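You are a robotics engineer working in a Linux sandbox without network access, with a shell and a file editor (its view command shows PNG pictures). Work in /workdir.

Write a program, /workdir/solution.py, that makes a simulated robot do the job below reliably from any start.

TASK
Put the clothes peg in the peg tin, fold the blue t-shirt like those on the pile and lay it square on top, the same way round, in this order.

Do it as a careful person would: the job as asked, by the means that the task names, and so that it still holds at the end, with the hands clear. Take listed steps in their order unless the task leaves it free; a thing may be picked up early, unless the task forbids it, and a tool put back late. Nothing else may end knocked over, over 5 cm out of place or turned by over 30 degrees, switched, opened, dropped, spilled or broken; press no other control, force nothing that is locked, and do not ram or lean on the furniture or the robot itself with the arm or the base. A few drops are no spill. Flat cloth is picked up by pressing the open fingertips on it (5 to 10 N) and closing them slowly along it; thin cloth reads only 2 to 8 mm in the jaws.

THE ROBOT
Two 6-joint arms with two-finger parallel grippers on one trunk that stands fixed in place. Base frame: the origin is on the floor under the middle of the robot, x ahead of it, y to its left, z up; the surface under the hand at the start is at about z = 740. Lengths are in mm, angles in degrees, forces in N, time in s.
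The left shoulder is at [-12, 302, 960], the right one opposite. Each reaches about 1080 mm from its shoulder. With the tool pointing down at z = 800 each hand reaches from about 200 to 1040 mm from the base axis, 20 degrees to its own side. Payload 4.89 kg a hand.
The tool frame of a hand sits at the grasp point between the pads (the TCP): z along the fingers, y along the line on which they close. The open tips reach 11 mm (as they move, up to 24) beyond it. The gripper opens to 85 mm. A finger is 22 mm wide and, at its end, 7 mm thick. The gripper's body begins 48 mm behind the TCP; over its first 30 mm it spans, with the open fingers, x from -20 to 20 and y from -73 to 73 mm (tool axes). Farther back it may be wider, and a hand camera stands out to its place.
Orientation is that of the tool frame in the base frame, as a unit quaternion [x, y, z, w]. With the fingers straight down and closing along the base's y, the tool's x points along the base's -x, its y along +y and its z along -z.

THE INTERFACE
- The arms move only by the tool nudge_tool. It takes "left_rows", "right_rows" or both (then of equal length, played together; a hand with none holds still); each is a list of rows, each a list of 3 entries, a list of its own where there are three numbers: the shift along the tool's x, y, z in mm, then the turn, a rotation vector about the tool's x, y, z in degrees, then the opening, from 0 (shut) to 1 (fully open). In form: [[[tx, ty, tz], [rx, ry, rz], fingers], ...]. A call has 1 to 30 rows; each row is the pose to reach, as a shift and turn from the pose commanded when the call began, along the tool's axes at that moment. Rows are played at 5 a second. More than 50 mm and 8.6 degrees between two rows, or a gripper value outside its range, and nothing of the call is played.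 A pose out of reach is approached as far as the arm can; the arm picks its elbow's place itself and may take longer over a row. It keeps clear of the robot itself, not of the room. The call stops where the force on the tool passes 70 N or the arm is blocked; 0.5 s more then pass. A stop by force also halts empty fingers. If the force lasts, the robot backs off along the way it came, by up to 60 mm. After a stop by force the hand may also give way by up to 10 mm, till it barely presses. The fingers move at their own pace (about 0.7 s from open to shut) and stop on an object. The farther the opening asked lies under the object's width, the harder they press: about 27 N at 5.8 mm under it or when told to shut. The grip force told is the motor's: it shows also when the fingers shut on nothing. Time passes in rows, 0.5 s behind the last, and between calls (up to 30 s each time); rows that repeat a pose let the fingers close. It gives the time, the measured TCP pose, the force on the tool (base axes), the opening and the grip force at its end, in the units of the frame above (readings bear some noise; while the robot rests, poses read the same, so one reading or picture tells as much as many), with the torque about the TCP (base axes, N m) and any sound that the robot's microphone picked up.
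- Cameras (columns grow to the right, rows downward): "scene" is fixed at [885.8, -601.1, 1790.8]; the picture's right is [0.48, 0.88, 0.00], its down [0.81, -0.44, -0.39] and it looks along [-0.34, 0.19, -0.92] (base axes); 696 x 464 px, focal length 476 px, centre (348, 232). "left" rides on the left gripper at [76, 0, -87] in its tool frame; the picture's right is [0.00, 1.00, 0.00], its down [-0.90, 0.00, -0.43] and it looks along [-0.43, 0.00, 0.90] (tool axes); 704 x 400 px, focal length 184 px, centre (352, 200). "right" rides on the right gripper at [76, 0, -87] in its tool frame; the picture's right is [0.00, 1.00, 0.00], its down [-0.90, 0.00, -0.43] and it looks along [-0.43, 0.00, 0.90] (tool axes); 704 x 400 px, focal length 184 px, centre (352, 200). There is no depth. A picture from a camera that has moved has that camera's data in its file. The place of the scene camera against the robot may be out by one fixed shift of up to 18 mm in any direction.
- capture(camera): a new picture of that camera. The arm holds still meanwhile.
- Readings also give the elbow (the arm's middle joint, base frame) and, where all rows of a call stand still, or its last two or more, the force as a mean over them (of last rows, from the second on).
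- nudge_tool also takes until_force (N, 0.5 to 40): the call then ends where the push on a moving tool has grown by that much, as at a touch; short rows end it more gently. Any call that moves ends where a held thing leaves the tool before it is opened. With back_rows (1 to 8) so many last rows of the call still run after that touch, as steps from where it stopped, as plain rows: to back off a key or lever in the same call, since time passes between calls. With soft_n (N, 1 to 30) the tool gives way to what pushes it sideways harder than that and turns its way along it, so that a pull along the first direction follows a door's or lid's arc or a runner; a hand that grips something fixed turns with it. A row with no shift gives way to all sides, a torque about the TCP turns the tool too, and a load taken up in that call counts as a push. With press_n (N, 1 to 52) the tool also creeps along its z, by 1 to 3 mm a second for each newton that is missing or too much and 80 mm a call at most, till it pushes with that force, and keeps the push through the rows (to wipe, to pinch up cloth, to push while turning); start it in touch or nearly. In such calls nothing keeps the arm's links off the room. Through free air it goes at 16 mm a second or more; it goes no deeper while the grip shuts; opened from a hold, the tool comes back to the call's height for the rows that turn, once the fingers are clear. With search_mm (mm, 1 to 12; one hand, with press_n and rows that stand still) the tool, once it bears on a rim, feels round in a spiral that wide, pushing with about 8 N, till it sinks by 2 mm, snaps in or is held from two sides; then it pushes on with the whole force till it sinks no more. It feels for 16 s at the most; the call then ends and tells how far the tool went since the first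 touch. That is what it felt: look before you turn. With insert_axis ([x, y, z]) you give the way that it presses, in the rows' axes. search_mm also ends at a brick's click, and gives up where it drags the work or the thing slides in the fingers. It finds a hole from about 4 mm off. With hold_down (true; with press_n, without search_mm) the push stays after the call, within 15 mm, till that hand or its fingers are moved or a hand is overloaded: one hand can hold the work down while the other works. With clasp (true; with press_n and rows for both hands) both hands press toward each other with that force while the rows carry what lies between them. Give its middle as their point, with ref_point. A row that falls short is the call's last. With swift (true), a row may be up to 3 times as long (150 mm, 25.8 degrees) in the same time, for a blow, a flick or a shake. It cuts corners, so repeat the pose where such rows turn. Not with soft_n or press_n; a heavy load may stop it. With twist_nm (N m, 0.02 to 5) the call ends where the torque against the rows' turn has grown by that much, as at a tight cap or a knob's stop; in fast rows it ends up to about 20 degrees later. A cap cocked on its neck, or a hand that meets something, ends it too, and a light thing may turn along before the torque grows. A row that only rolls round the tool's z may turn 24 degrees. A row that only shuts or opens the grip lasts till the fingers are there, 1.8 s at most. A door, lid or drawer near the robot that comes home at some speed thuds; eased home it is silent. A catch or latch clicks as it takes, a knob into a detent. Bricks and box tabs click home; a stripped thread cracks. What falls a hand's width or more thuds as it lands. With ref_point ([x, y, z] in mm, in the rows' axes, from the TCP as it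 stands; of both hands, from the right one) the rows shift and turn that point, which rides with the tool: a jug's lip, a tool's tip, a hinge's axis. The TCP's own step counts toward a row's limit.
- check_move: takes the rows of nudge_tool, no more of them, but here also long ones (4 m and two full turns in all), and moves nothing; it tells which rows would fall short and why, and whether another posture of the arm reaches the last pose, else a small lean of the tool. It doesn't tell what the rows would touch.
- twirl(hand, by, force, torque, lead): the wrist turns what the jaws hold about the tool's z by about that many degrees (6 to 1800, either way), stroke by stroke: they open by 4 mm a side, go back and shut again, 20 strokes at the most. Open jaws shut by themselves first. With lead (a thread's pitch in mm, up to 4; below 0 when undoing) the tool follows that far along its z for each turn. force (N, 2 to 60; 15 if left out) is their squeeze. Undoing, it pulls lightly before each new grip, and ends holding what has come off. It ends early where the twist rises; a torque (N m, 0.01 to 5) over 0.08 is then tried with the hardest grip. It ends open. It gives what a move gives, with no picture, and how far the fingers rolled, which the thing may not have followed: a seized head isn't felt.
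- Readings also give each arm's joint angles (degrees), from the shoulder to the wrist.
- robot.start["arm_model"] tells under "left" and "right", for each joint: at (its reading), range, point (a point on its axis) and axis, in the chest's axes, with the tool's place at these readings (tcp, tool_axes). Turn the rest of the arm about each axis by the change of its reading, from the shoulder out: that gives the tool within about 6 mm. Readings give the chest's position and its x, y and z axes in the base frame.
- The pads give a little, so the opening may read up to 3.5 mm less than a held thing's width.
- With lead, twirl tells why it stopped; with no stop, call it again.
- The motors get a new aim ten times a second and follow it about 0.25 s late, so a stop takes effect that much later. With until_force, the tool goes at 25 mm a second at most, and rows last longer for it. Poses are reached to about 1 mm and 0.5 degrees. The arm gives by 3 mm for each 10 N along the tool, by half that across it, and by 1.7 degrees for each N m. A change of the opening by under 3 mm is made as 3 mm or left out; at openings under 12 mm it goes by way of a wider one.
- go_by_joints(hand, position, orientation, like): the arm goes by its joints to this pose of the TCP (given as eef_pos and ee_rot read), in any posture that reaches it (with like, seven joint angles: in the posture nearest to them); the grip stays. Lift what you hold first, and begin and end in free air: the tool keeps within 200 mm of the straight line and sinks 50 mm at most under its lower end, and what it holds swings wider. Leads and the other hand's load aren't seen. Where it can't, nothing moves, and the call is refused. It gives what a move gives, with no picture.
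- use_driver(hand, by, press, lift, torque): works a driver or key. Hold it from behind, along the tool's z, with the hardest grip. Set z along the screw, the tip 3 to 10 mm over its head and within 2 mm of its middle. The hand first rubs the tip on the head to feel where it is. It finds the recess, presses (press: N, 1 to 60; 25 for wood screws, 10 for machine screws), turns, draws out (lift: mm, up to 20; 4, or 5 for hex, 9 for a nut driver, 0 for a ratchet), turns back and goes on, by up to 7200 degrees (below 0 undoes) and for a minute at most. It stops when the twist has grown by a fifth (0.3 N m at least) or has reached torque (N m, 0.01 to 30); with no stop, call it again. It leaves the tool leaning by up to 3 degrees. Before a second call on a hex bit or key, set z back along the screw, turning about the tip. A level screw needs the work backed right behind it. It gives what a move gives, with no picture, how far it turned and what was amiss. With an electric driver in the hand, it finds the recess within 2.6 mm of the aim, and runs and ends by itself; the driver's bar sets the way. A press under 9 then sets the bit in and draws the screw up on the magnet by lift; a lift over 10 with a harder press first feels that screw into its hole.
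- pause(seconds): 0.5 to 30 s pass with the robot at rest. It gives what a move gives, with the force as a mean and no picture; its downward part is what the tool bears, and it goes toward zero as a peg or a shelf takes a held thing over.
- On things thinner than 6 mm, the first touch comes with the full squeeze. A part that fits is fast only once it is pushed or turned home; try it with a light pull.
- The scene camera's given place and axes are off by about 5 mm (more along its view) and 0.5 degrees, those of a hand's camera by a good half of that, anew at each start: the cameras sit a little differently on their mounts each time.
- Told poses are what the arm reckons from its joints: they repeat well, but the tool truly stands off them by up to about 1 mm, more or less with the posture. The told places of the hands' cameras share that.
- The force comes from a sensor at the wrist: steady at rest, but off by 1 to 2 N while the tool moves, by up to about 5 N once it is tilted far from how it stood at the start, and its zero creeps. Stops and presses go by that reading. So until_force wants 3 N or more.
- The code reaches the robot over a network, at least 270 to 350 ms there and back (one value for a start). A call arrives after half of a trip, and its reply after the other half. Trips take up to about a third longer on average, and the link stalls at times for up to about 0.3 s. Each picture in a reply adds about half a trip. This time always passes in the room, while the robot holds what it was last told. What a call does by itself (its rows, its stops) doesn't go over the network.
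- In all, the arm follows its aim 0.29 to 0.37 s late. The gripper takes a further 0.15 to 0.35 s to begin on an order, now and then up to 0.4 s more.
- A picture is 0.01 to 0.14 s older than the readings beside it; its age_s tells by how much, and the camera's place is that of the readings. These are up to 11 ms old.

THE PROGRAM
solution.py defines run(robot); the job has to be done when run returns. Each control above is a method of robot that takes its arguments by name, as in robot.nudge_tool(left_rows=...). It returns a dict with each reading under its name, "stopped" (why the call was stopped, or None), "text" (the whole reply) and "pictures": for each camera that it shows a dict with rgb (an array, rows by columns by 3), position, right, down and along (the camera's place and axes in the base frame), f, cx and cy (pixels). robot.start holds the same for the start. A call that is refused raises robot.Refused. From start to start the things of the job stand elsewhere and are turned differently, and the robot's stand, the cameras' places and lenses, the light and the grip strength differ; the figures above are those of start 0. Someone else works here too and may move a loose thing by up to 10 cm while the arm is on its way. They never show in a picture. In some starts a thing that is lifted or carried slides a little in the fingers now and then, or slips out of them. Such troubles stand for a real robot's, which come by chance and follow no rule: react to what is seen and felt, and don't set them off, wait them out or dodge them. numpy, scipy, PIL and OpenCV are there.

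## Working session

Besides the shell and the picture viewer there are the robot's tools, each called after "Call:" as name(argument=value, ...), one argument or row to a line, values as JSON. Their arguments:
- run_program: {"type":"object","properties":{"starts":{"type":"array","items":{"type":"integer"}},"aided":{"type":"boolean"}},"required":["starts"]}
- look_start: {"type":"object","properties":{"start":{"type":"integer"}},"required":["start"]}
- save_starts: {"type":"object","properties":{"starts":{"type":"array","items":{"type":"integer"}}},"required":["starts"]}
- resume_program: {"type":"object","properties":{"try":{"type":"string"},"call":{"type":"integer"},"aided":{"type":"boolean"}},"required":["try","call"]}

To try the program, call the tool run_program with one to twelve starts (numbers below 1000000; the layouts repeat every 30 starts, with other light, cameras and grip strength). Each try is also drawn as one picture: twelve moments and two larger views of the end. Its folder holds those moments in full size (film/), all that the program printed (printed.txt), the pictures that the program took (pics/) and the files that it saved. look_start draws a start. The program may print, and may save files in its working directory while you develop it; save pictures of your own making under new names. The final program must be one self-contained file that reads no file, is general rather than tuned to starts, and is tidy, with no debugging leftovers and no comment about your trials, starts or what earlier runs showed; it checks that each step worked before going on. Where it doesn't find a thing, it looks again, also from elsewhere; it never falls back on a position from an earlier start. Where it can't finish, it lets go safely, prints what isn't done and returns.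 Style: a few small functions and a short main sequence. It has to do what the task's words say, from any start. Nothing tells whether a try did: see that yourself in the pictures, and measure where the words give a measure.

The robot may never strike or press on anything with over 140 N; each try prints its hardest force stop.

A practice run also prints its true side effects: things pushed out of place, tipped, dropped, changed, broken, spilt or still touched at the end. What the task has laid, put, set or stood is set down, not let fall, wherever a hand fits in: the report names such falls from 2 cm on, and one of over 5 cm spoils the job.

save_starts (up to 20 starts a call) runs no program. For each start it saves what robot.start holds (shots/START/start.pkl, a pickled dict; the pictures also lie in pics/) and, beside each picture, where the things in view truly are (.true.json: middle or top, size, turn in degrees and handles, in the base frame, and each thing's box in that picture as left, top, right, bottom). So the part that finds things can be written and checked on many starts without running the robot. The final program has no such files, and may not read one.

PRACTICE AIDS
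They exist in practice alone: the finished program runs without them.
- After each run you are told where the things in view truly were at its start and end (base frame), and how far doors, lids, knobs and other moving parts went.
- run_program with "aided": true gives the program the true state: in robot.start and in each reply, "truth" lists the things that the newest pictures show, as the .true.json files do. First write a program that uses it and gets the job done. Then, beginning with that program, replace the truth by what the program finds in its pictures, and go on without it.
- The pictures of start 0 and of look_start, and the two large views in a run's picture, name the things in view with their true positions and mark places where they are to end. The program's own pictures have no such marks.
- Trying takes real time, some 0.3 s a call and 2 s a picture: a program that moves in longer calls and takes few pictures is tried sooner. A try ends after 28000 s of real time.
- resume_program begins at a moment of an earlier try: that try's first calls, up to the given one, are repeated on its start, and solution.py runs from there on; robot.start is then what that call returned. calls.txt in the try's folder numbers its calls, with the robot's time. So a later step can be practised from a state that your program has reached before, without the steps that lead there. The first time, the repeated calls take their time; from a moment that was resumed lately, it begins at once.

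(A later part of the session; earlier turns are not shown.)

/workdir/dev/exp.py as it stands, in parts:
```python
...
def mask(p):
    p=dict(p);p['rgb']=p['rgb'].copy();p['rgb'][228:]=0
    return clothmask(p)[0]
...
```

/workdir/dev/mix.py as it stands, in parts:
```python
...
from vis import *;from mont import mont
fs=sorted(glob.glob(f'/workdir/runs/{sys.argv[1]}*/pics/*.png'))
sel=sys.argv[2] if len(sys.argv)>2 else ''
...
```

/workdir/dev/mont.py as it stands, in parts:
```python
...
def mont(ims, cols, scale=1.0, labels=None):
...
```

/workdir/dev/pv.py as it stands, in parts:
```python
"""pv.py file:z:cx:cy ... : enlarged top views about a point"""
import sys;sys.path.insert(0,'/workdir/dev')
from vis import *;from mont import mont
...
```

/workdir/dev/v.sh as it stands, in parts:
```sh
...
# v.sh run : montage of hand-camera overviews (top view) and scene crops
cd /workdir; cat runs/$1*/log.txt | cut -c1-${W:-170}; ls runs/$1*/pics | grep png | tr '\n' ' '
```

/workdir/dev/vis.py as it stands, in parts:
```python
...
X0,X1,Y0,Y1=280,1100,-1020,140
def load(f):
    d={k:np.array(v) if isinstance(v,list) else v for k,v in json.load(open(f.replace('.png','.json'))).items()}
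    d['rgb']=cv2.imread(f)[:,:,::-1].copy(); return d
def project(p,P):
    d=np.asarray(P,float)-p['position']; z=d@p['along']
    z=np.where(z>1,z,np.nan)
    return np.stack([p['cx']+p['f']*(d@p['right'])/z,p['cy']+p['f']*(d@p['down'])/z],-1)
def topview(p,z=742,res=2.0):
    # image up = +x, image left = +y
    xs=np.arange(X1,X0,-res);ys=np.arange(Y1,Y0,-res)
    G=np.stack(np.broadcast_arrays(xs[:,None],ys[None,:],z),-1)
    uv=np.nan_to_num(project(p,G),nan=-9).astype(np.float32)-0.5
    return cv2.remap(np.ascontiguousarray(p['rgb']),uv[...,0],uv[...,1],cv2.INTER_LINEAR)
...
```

View /tmp/a.png

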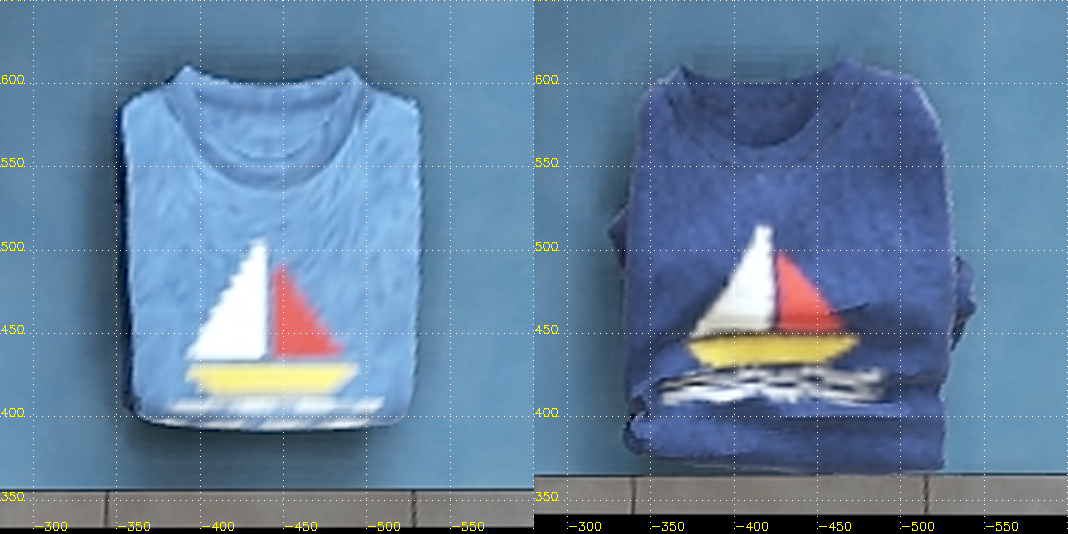

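```bash
cd /workdir; cat > dev/data.py <<'E'
import glob,re,ast,sys,pickle,os
sys.path.insert(0,'/workdir/dev')
from vis import *
def dataset(pat):
    out=[]
    for d in sorted(glob.glob('/workdir/runs/'+pat)):
        if not os.path.exists(d+'/log.txt'): continue
        caps=[l for l in open(d+'/log.txt') if re.match(r'#\d+ cap ',l)]
        fs=[f for f in sorted(glob.glob(d+'/pics/*.png')) if not f.split('/')[-1].startswith('000')]
        if len(fs)!=len(caps): print('skip',d,len(fs),len(caps));continue
        for f,l in zip(fs,caps):
            m=re.match(r'#\d+ cap (\w+) (\[\[.*\]\]) (\[.*\]) (\S+) (\S+)',l)
            if not m: continue
            pos=json.load(open(f.replace('.png','.json')))['position']
            if m[1]=='right' and pos[2]>1250 and abs(pos[1]+280)<30: out.append((f,np.array(ast.literal_eval(m[2])),np.array(ast.literal_eval(m[3])),float(m[4])))
    return out
E
python - <<'E'
import sys;sys.path.insert(0,'dev')
from data import *;from mont import mont
D=[d for d in dataset('00[6-9]*') if d[3]>0.3];print(len(D))
ims=[]
for i,(f,C,n,o) in enumerate(D):
    im=np.clip(255*(topview(load(f),742,2.6)/255.)**0.7,0,255).astype(np.uint8)
    for k,c in enumerate(list(C)+[n]): cv2.circle(im,(int((Y1-c[1])/2.6),int((X1-c[0])/2.6)),4,[(255,0,0),(0,255,0),(0,255,0),(255,0,0),(255,255,255)][k],-1 if k<2 else 1)
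    ims.append(im[80:305,30:290,::-1].copy())
cv2.imwrite('/tmp/a.png',mont(ims[:42],7,1,[f'{i} {d[3]}' for i,d in enumerate(D)]))
E
```

```text
58
```

View /tmp/a.png

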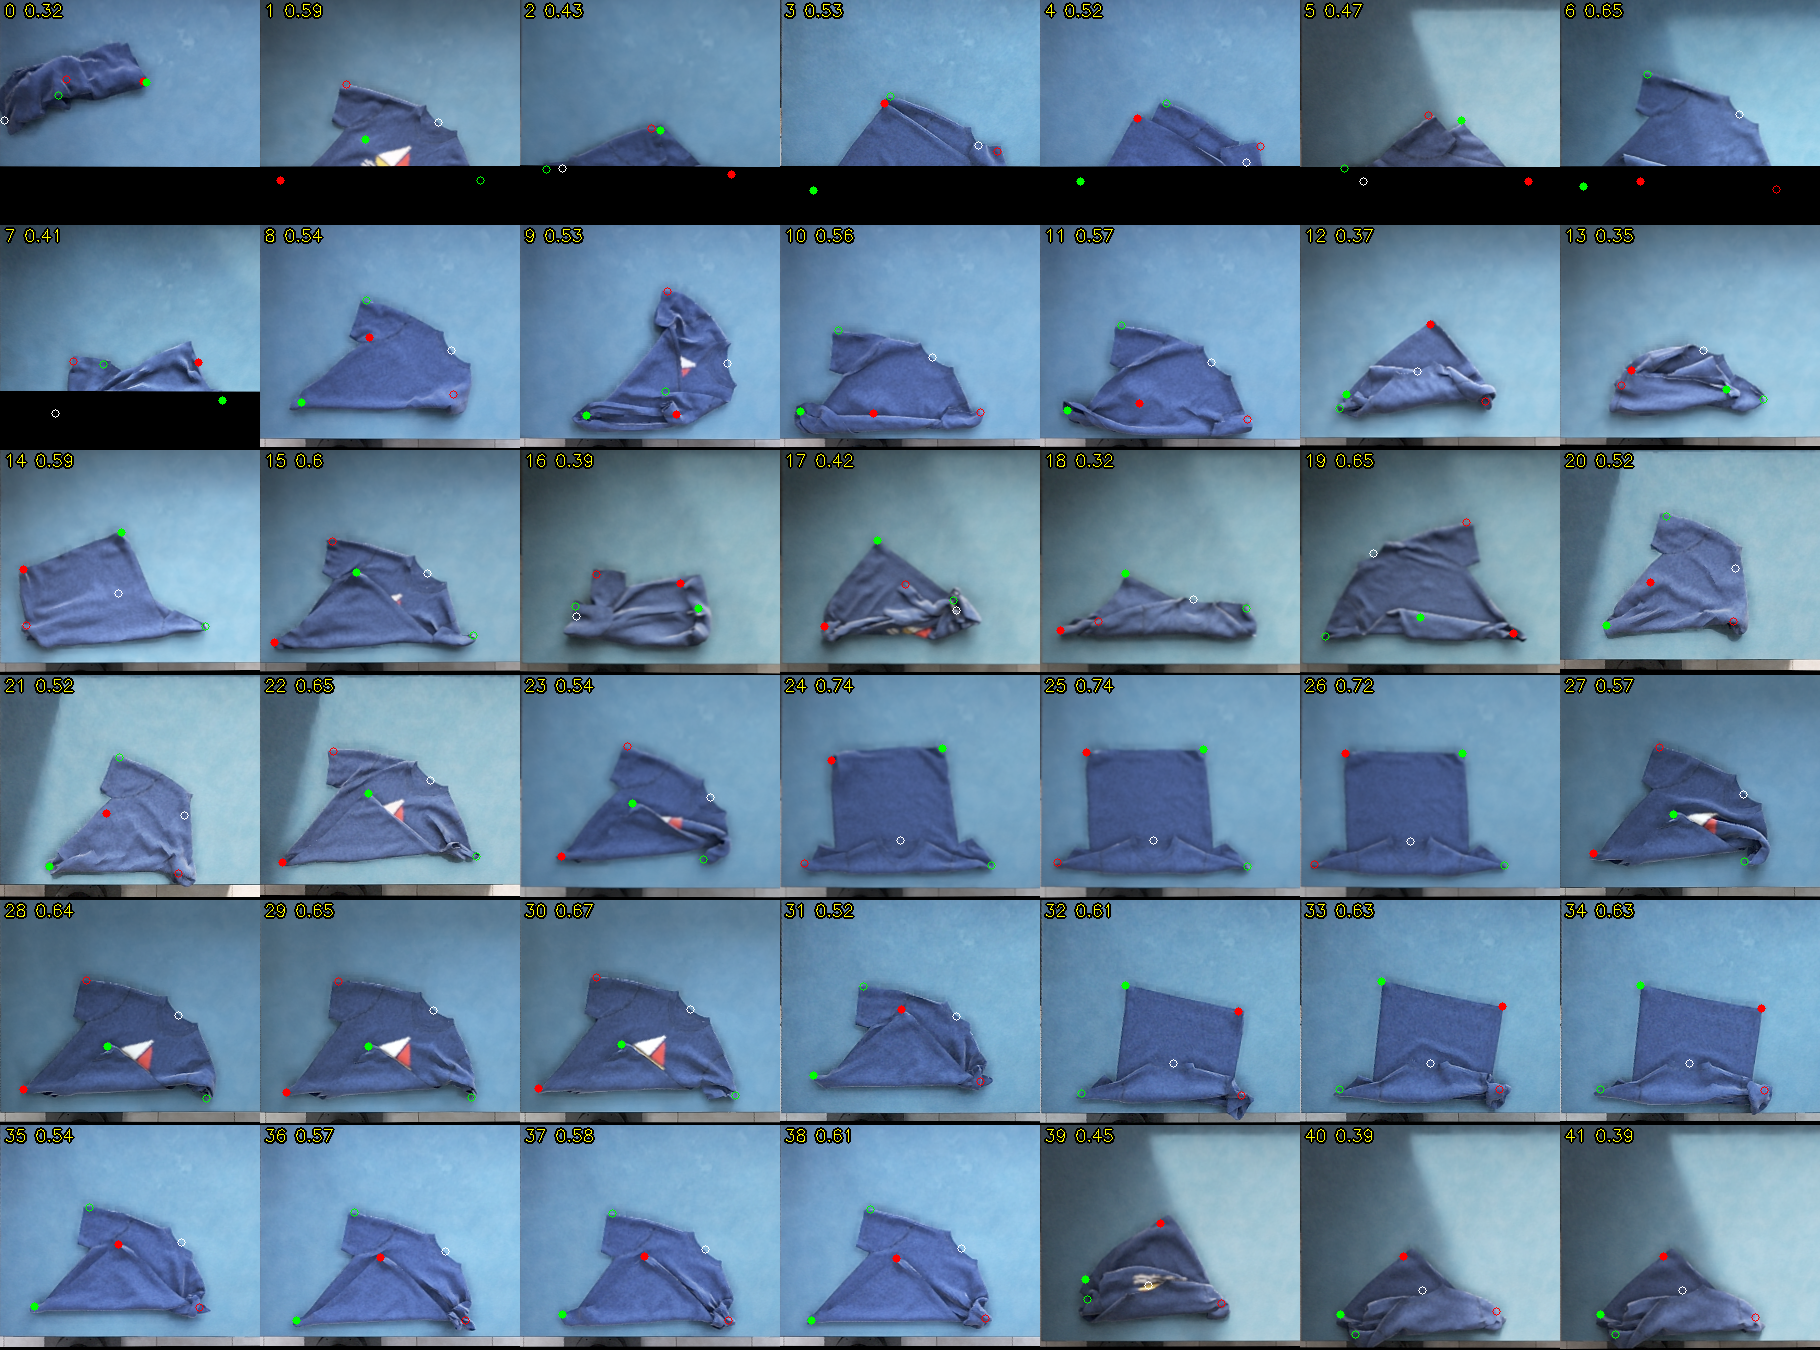

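```bash
mkdir -p /workdir/src; cd /workdir; cat > src/1_head.py <<'E'
"""Puts the clothes peg in its tin, then folds the blue t-shirt and lays it on the pile.

The shirt is spread out in the air, folded on the table and set down with both hands. The left
arm cannot reach the pile, so the pile is slid within its reach and then back to its place.

Lengths are in mm and angles in degrees, in the base frame. A pose is (x, y, z, yaw, lean x,
lean y): at yaw 0 the jaws close along y, and the lean tilts the fingers from straight down.
"""
import cv2
import numpy as np
from scipy.spatial.transform import Rotation

TABLE = 740.0
SIDEBOARD = np.array([(590, 58, 902), (750, 110, 1120)])  # top corners of it and of its things
HANDS = ("left", "right")
SIDE = {"left": 1, "right": -1}
SHOULDER = {"left": np.array([60.0, 420.0, 960.0]), "right": np.array([60.0, -420.0, 960.0])}
YAW_RANGE = {"left": (-150, 100), "right": (-110, 125)}
REACH = 800  # from shoulder to wrist
PARK = (420, 130, 1130, 0, 0, 0)
OVERVIEW = (620, -280, 1213, 0, 0, 0)

CELL = 2.0
GRID = np.stack(np.meshgrid(np.arange(300, 1000, CELL), np.arange(-1000, 80, CELL), indexing="ij"), -1)
FINGER_ROW = 228  # below this row a hand camera sees its own fingers

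# Half of the flat shirt, as (across from its middle, down from its neck points).
NECK, SLEEVE, HEM = (53, 0), (236, 140), (148, 422)
HALF_SHIRT = np.array([(0, 13), NECK, (138, 57), SLEEVE, (185, 195), (146, 190), HEM])
FOLDED_WIDTH, FOLDED_LENGTH, PILE_HEIGHT = 186, 224, 42


class Setback(Exception):
    """A step did not go as planned."""


def require(condition, complaint):
    if not condition:
        raise Setback(complaint)


def length(vector):
    return float(np.linalg.norm(vector))


def unit(vector):
    return np.asarray(vector, float) / (length(vector) + 1e-9)


def heading(vector):
    return float(np.degrees(np.arctan2(vector[1], vector[0])))


def along(degrees):
    return np.array([np.cos(np.radians(degrees)), np.sin(np.radians(degrees))])


def left_of(vector):
    return np.array([-vector[1], vector[0]])


def wrap(degrees, period=360):
    return (degrees + period / 2) % period - period / 2
E
cat > src/2_see.py <<'E'


# ---------------------------------------------------------------------------------- seeing

def plan_view(picture, height):
    """The red, green and blue of a picture at the GRID's points on a level plane."""
    rays = np.dstack([GRID, np.full(GRID.shape[:2], height)]) - picture["position"]
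    scale = picture["f"] / np.maximum(rays @ picture["along"], 1)
    columns = picture["cx"] - 0.5 + scale * (rays @ picture["right"])
    rows = picture["cy"] - 0.5 + scale * (rays @ picture["down"])
    rgb = np.asarray(picture["rgb"], np.float32)[:FINGER_ROW]
    plan = cv2.remap(rgb, columns.astype(np.float32), rows.astype(np.float32), cv2.INTER_LINEAR)
    return cv2.GaussianBlur(plan, (0, 0), 1).transpose(2, 0, 1)


def blobs(mask, least=100):
    """The mask's connected patches of at least that area, largest first, their holes filled."""
    borders = cv2.findContours(mask.astype(np.uint8), cv2.RETR_EXTERNAL, cv2.CHAIN_APPROX_SIMPLE)[0]
    borders = [b for b in borders if cv2.contourArea(b) * CELL**2 >= least]
    return [cv2.fillPoly(np.zeros(mask.shape, np.uint8), [b], 1) > 0
            for b in sorted(borders, key=cv2.contourArea, reverse=True)]


def colours(picture, height):
    """Masks of what is navy, yellow and red on the blue table."""
    red, green, blue = plan_view(picture, height)
    bluish = (blue - red > 0.2 * (blue + 8)) & (blue > 22)
    require(bluish.sum() > 1000, "the table is not in view")
    table = cv2.fillConvexPoly(np.zeros(red.shape, np.uint8),
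                               cv2.convexHull(cv2.findNonZero(blobs(bluish)[0].astype(np.uint8))), 1) > 0
    hue = (green - red) / np.maximum(blue - red, 1)
    navy = bluish & (hue < 0.62 * np.percentile(hue[bluish], 70))
    navy = cv2.morphologyEx(navy.astype(np.uint8), cv2.MORPH_OPEN, np.ones((3, 3))) > 0
    return {"navy": navy & table,
            "yellow": table & (green > 1.12 * blue + 4) & (red > 1.05 * blue) & (green > 0.66 * red),
            "red": table & (red > 1.4 * green + 4) & (red > 1.15 * blue)}


def long_axis(points):
    """The direction in which points spread most, with their length and width."""
    spreads, directions = np.linalg.eigh(np.cov(points.T))
    return directions[:, 1], *np.sqrt(12 * spreads[::-1])


def distance(points, others):
    return np.linalg.norm(points[::3, None] - others[None, ::3], axis=2).min()


def find_boats(picture, height):
    """The printed boats in view, each as the middle of its hull and the way to its collar."""
    masks = colours(picture, height)
    boats = []
    for hull in (GRID[b] for b in blobs(masks["yellow"], 600)):
        for sail in (GRID[b] for b in blobs(masks["red"], 500)):
            keel, size, _ = long_axis(hull)
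            up = left_of(keel) * np.sign(left_of(keel) @ (sail.mean(0) - hull.mean(0)))
            if size > 70 and 25 < length(sail.mean(0) - hull.mean(0)) < 60:
                boats.append((hull.mean(0), up))
    return boats


def find_pegs(picture, height=TABLE + 14):
    """Yellow things of a peg's size that are no print on a shirt, as (middle, heading)."""
    masks = colours(picture, height)
    prints = [hull for hull, _ in find_boats(picture, height)]
    shirt = np.any(blobs(masks["navy"], 8000) + [np.zeros_like(masks["navy"])], axis=0)
    pegs = []
    for blob in blobs(cv2.morphologyEx(masks["yellow"].astype(np.uint8), cv2.MORPH_CLOSE, np.ones((5, 5))), 300):
        points = GRID[blob]
        axis, size, width = long_axis(points)
        if 45 < size < 90 and width < 36 and shirt[blob].mean() < 0.5:
            ends = np.percentile(points @ axis, (1, 99))
            middle = points.mean(0) + axis * (ends.mean() - points.mean(0) @ axis)
            if all(length(middle - hull) > 30 for hull in prints):
                pegs.append((middle, heading(axis)))
    return pegs


def find_tin(picture):
    """The middle of the round red tin's rim, or None."""
    for blob in blobs(colours(picture, TABLE + 50)["red"], 4000):
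        middle, radius = cv2.minEnclosingCircle(GRID[blob].astype(np.float32))
        if 40 < radius < 90:
            return np.array(middle)
    return None


def find_shirt(picture, height=TABLE + 4):
    """The mask of the navy shirt, or None."""
    return next(iter(blobs(colours(picture, height)["navy"], 8000)), None)


def corner(points, direction, near=None, within=60):
    """The point that lies farthest in a direction, of those near a place if one is given."""
    if near is not None:
        points = points[np.linalg.norm(points - near, axis=1) < within]
    require(len(points), "the shirt's outline is not where it should be")
    return points[np.argmax(points @ direction)]


def inside_corner(points, tip, depth=18):
    """Where to pinch a corner of the cloth, and the heading of the ridge to raise there."""
    inward = unit(points[np.linalg.norm(points - tip, axis=1) < 45].mean(0) - tip)
    return tip + depth * inward, heading(inward)


class Shirt:
    """The shirt's pattern fitted to its outline; cloth turned over at the near edge is left out."""

    def __init__(self, mask):
        self.points = GRID[mask]
        spread = self.points - self.points.mean(0)
        self.outward = min((along(a) for a in range(145, 216)), key=lambda n: (spread @ n).max())
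        self.near_edge = np.percentile(self.points @ self.outward, 99.5)
        weights = np.where(mask, 1, -1 * (GRID @ self.outward < self.near_edge - 10))
        weights = np.pad(weights[::2, ::2], 120).astype(np.float32)
        pattern = np.vstack([HALF_SHIRT, HALF_SHIRT[::-1] * (-1, 1)]) - (0, 210)
        best = 0
        for angle in range(0, 360, 3):
            down = along(angle)
            cells = pattern @ np.array([left_of(down), down]) / (2 * CELL) + 70
            stamp = cv2.fillPoly(np.zeros((141, 141), np.float32), [np.int32(cells[:, ::-1].round())], 1)
            _, score, _, place = cv2.minMaxLoc(cv2.matchTemplate(weights, stamp, cv2.TM_CCORR))
            if score > best:
                best, self.down = score, down
                self.origin = GRID[0, 0] + (np.array(place[::-1]) - 50) * 2 * CELL - 210 * down
        self.match = best / mask[::2, ::2].sum()
        self.openness = mask.sum() * CELL**2 / cv2.contourArea(np.float32(pattern))
        self.across = left_of(self.down) * np.sign(left_of(self.down) @ -self.outward)

    def place(self, spot, side=1):
        return self.origin + side * spot[0] * self.across + spot[1] * self.down

    def hem(self, side=1):
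        return corner(self.points, side * self.across + self.down, self.place(HEM, side), 80)

    def sleeve(self, side=1):
        return corner(self.points, side * self.across - 0.35 * self.down, self.place(SLEEVE, side), 130)

    def neck(self, side=1):
        return corner(self.points, 0.15 * side * self.across - self.down, self.place(NECK, side), 40)
E
cat > dev/t_fit.py <<'E'
import sys,time;sys.path.insert(0,'/workdir/dev')
from data import dataset;import vis;from mont import mont
exec(open('/workdir/src/1_head.py').read()+open('/workdir/src/2_see.py').read())
D=[d for p in sys.argv[1].split(',') for d in dataset(p+'*') if d[3]>float(sys.argv[2])]
a,b=map(int,sys.argv[3:5]);ims=[];lab=[];print(len(D))
for i,(f,C,n,o) in list(enumerate(D))[a:b]:
    p=vis.load(f);t=time.time();s=Shirt(find_shirt(p));t=time.time()-t
    im=np.clip(255*(vis.topview(p,742,2.6)/255.)**0.7,0,255).astype(np.uint8)
    px=lambda c:(int((vis.Y1-c[1])/2.6),int((vis.X1-c[0])/2.6))
    for sd in(1,-1): cv2.polylines(im,[np.int32([px(s.place(q,sd)) for q in HALF_SHIRT])],False,(255,255,0),1)
    for k,c in enumerate(list(C)): cv2.circle(im,px(c),3,[(255,0,0),(0,255,0),(0,255,0),(255,0,0)][k],-1 if k<2 else 1)
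    for fn in(s.hem,s.sleeve,s.neck,lambda:s.neck(-1)):
        try: cv2.drawMarker(im,px(fn()),(255,255,255),0,9)
        except Setback: pass
    ims.append(im[90:315,30:290,::-1].copy());lab.append(f'{i} m{s.match:.2f} o{s.openness:.2f}')
print(t)
cv2.imwrite('/tmp/a.png',mont(ims,7,1,lab))
E
python dev/t_fit.py 007,008,009,010,012 0.3 0 70
```

```text
61
0.16299104690551758
```

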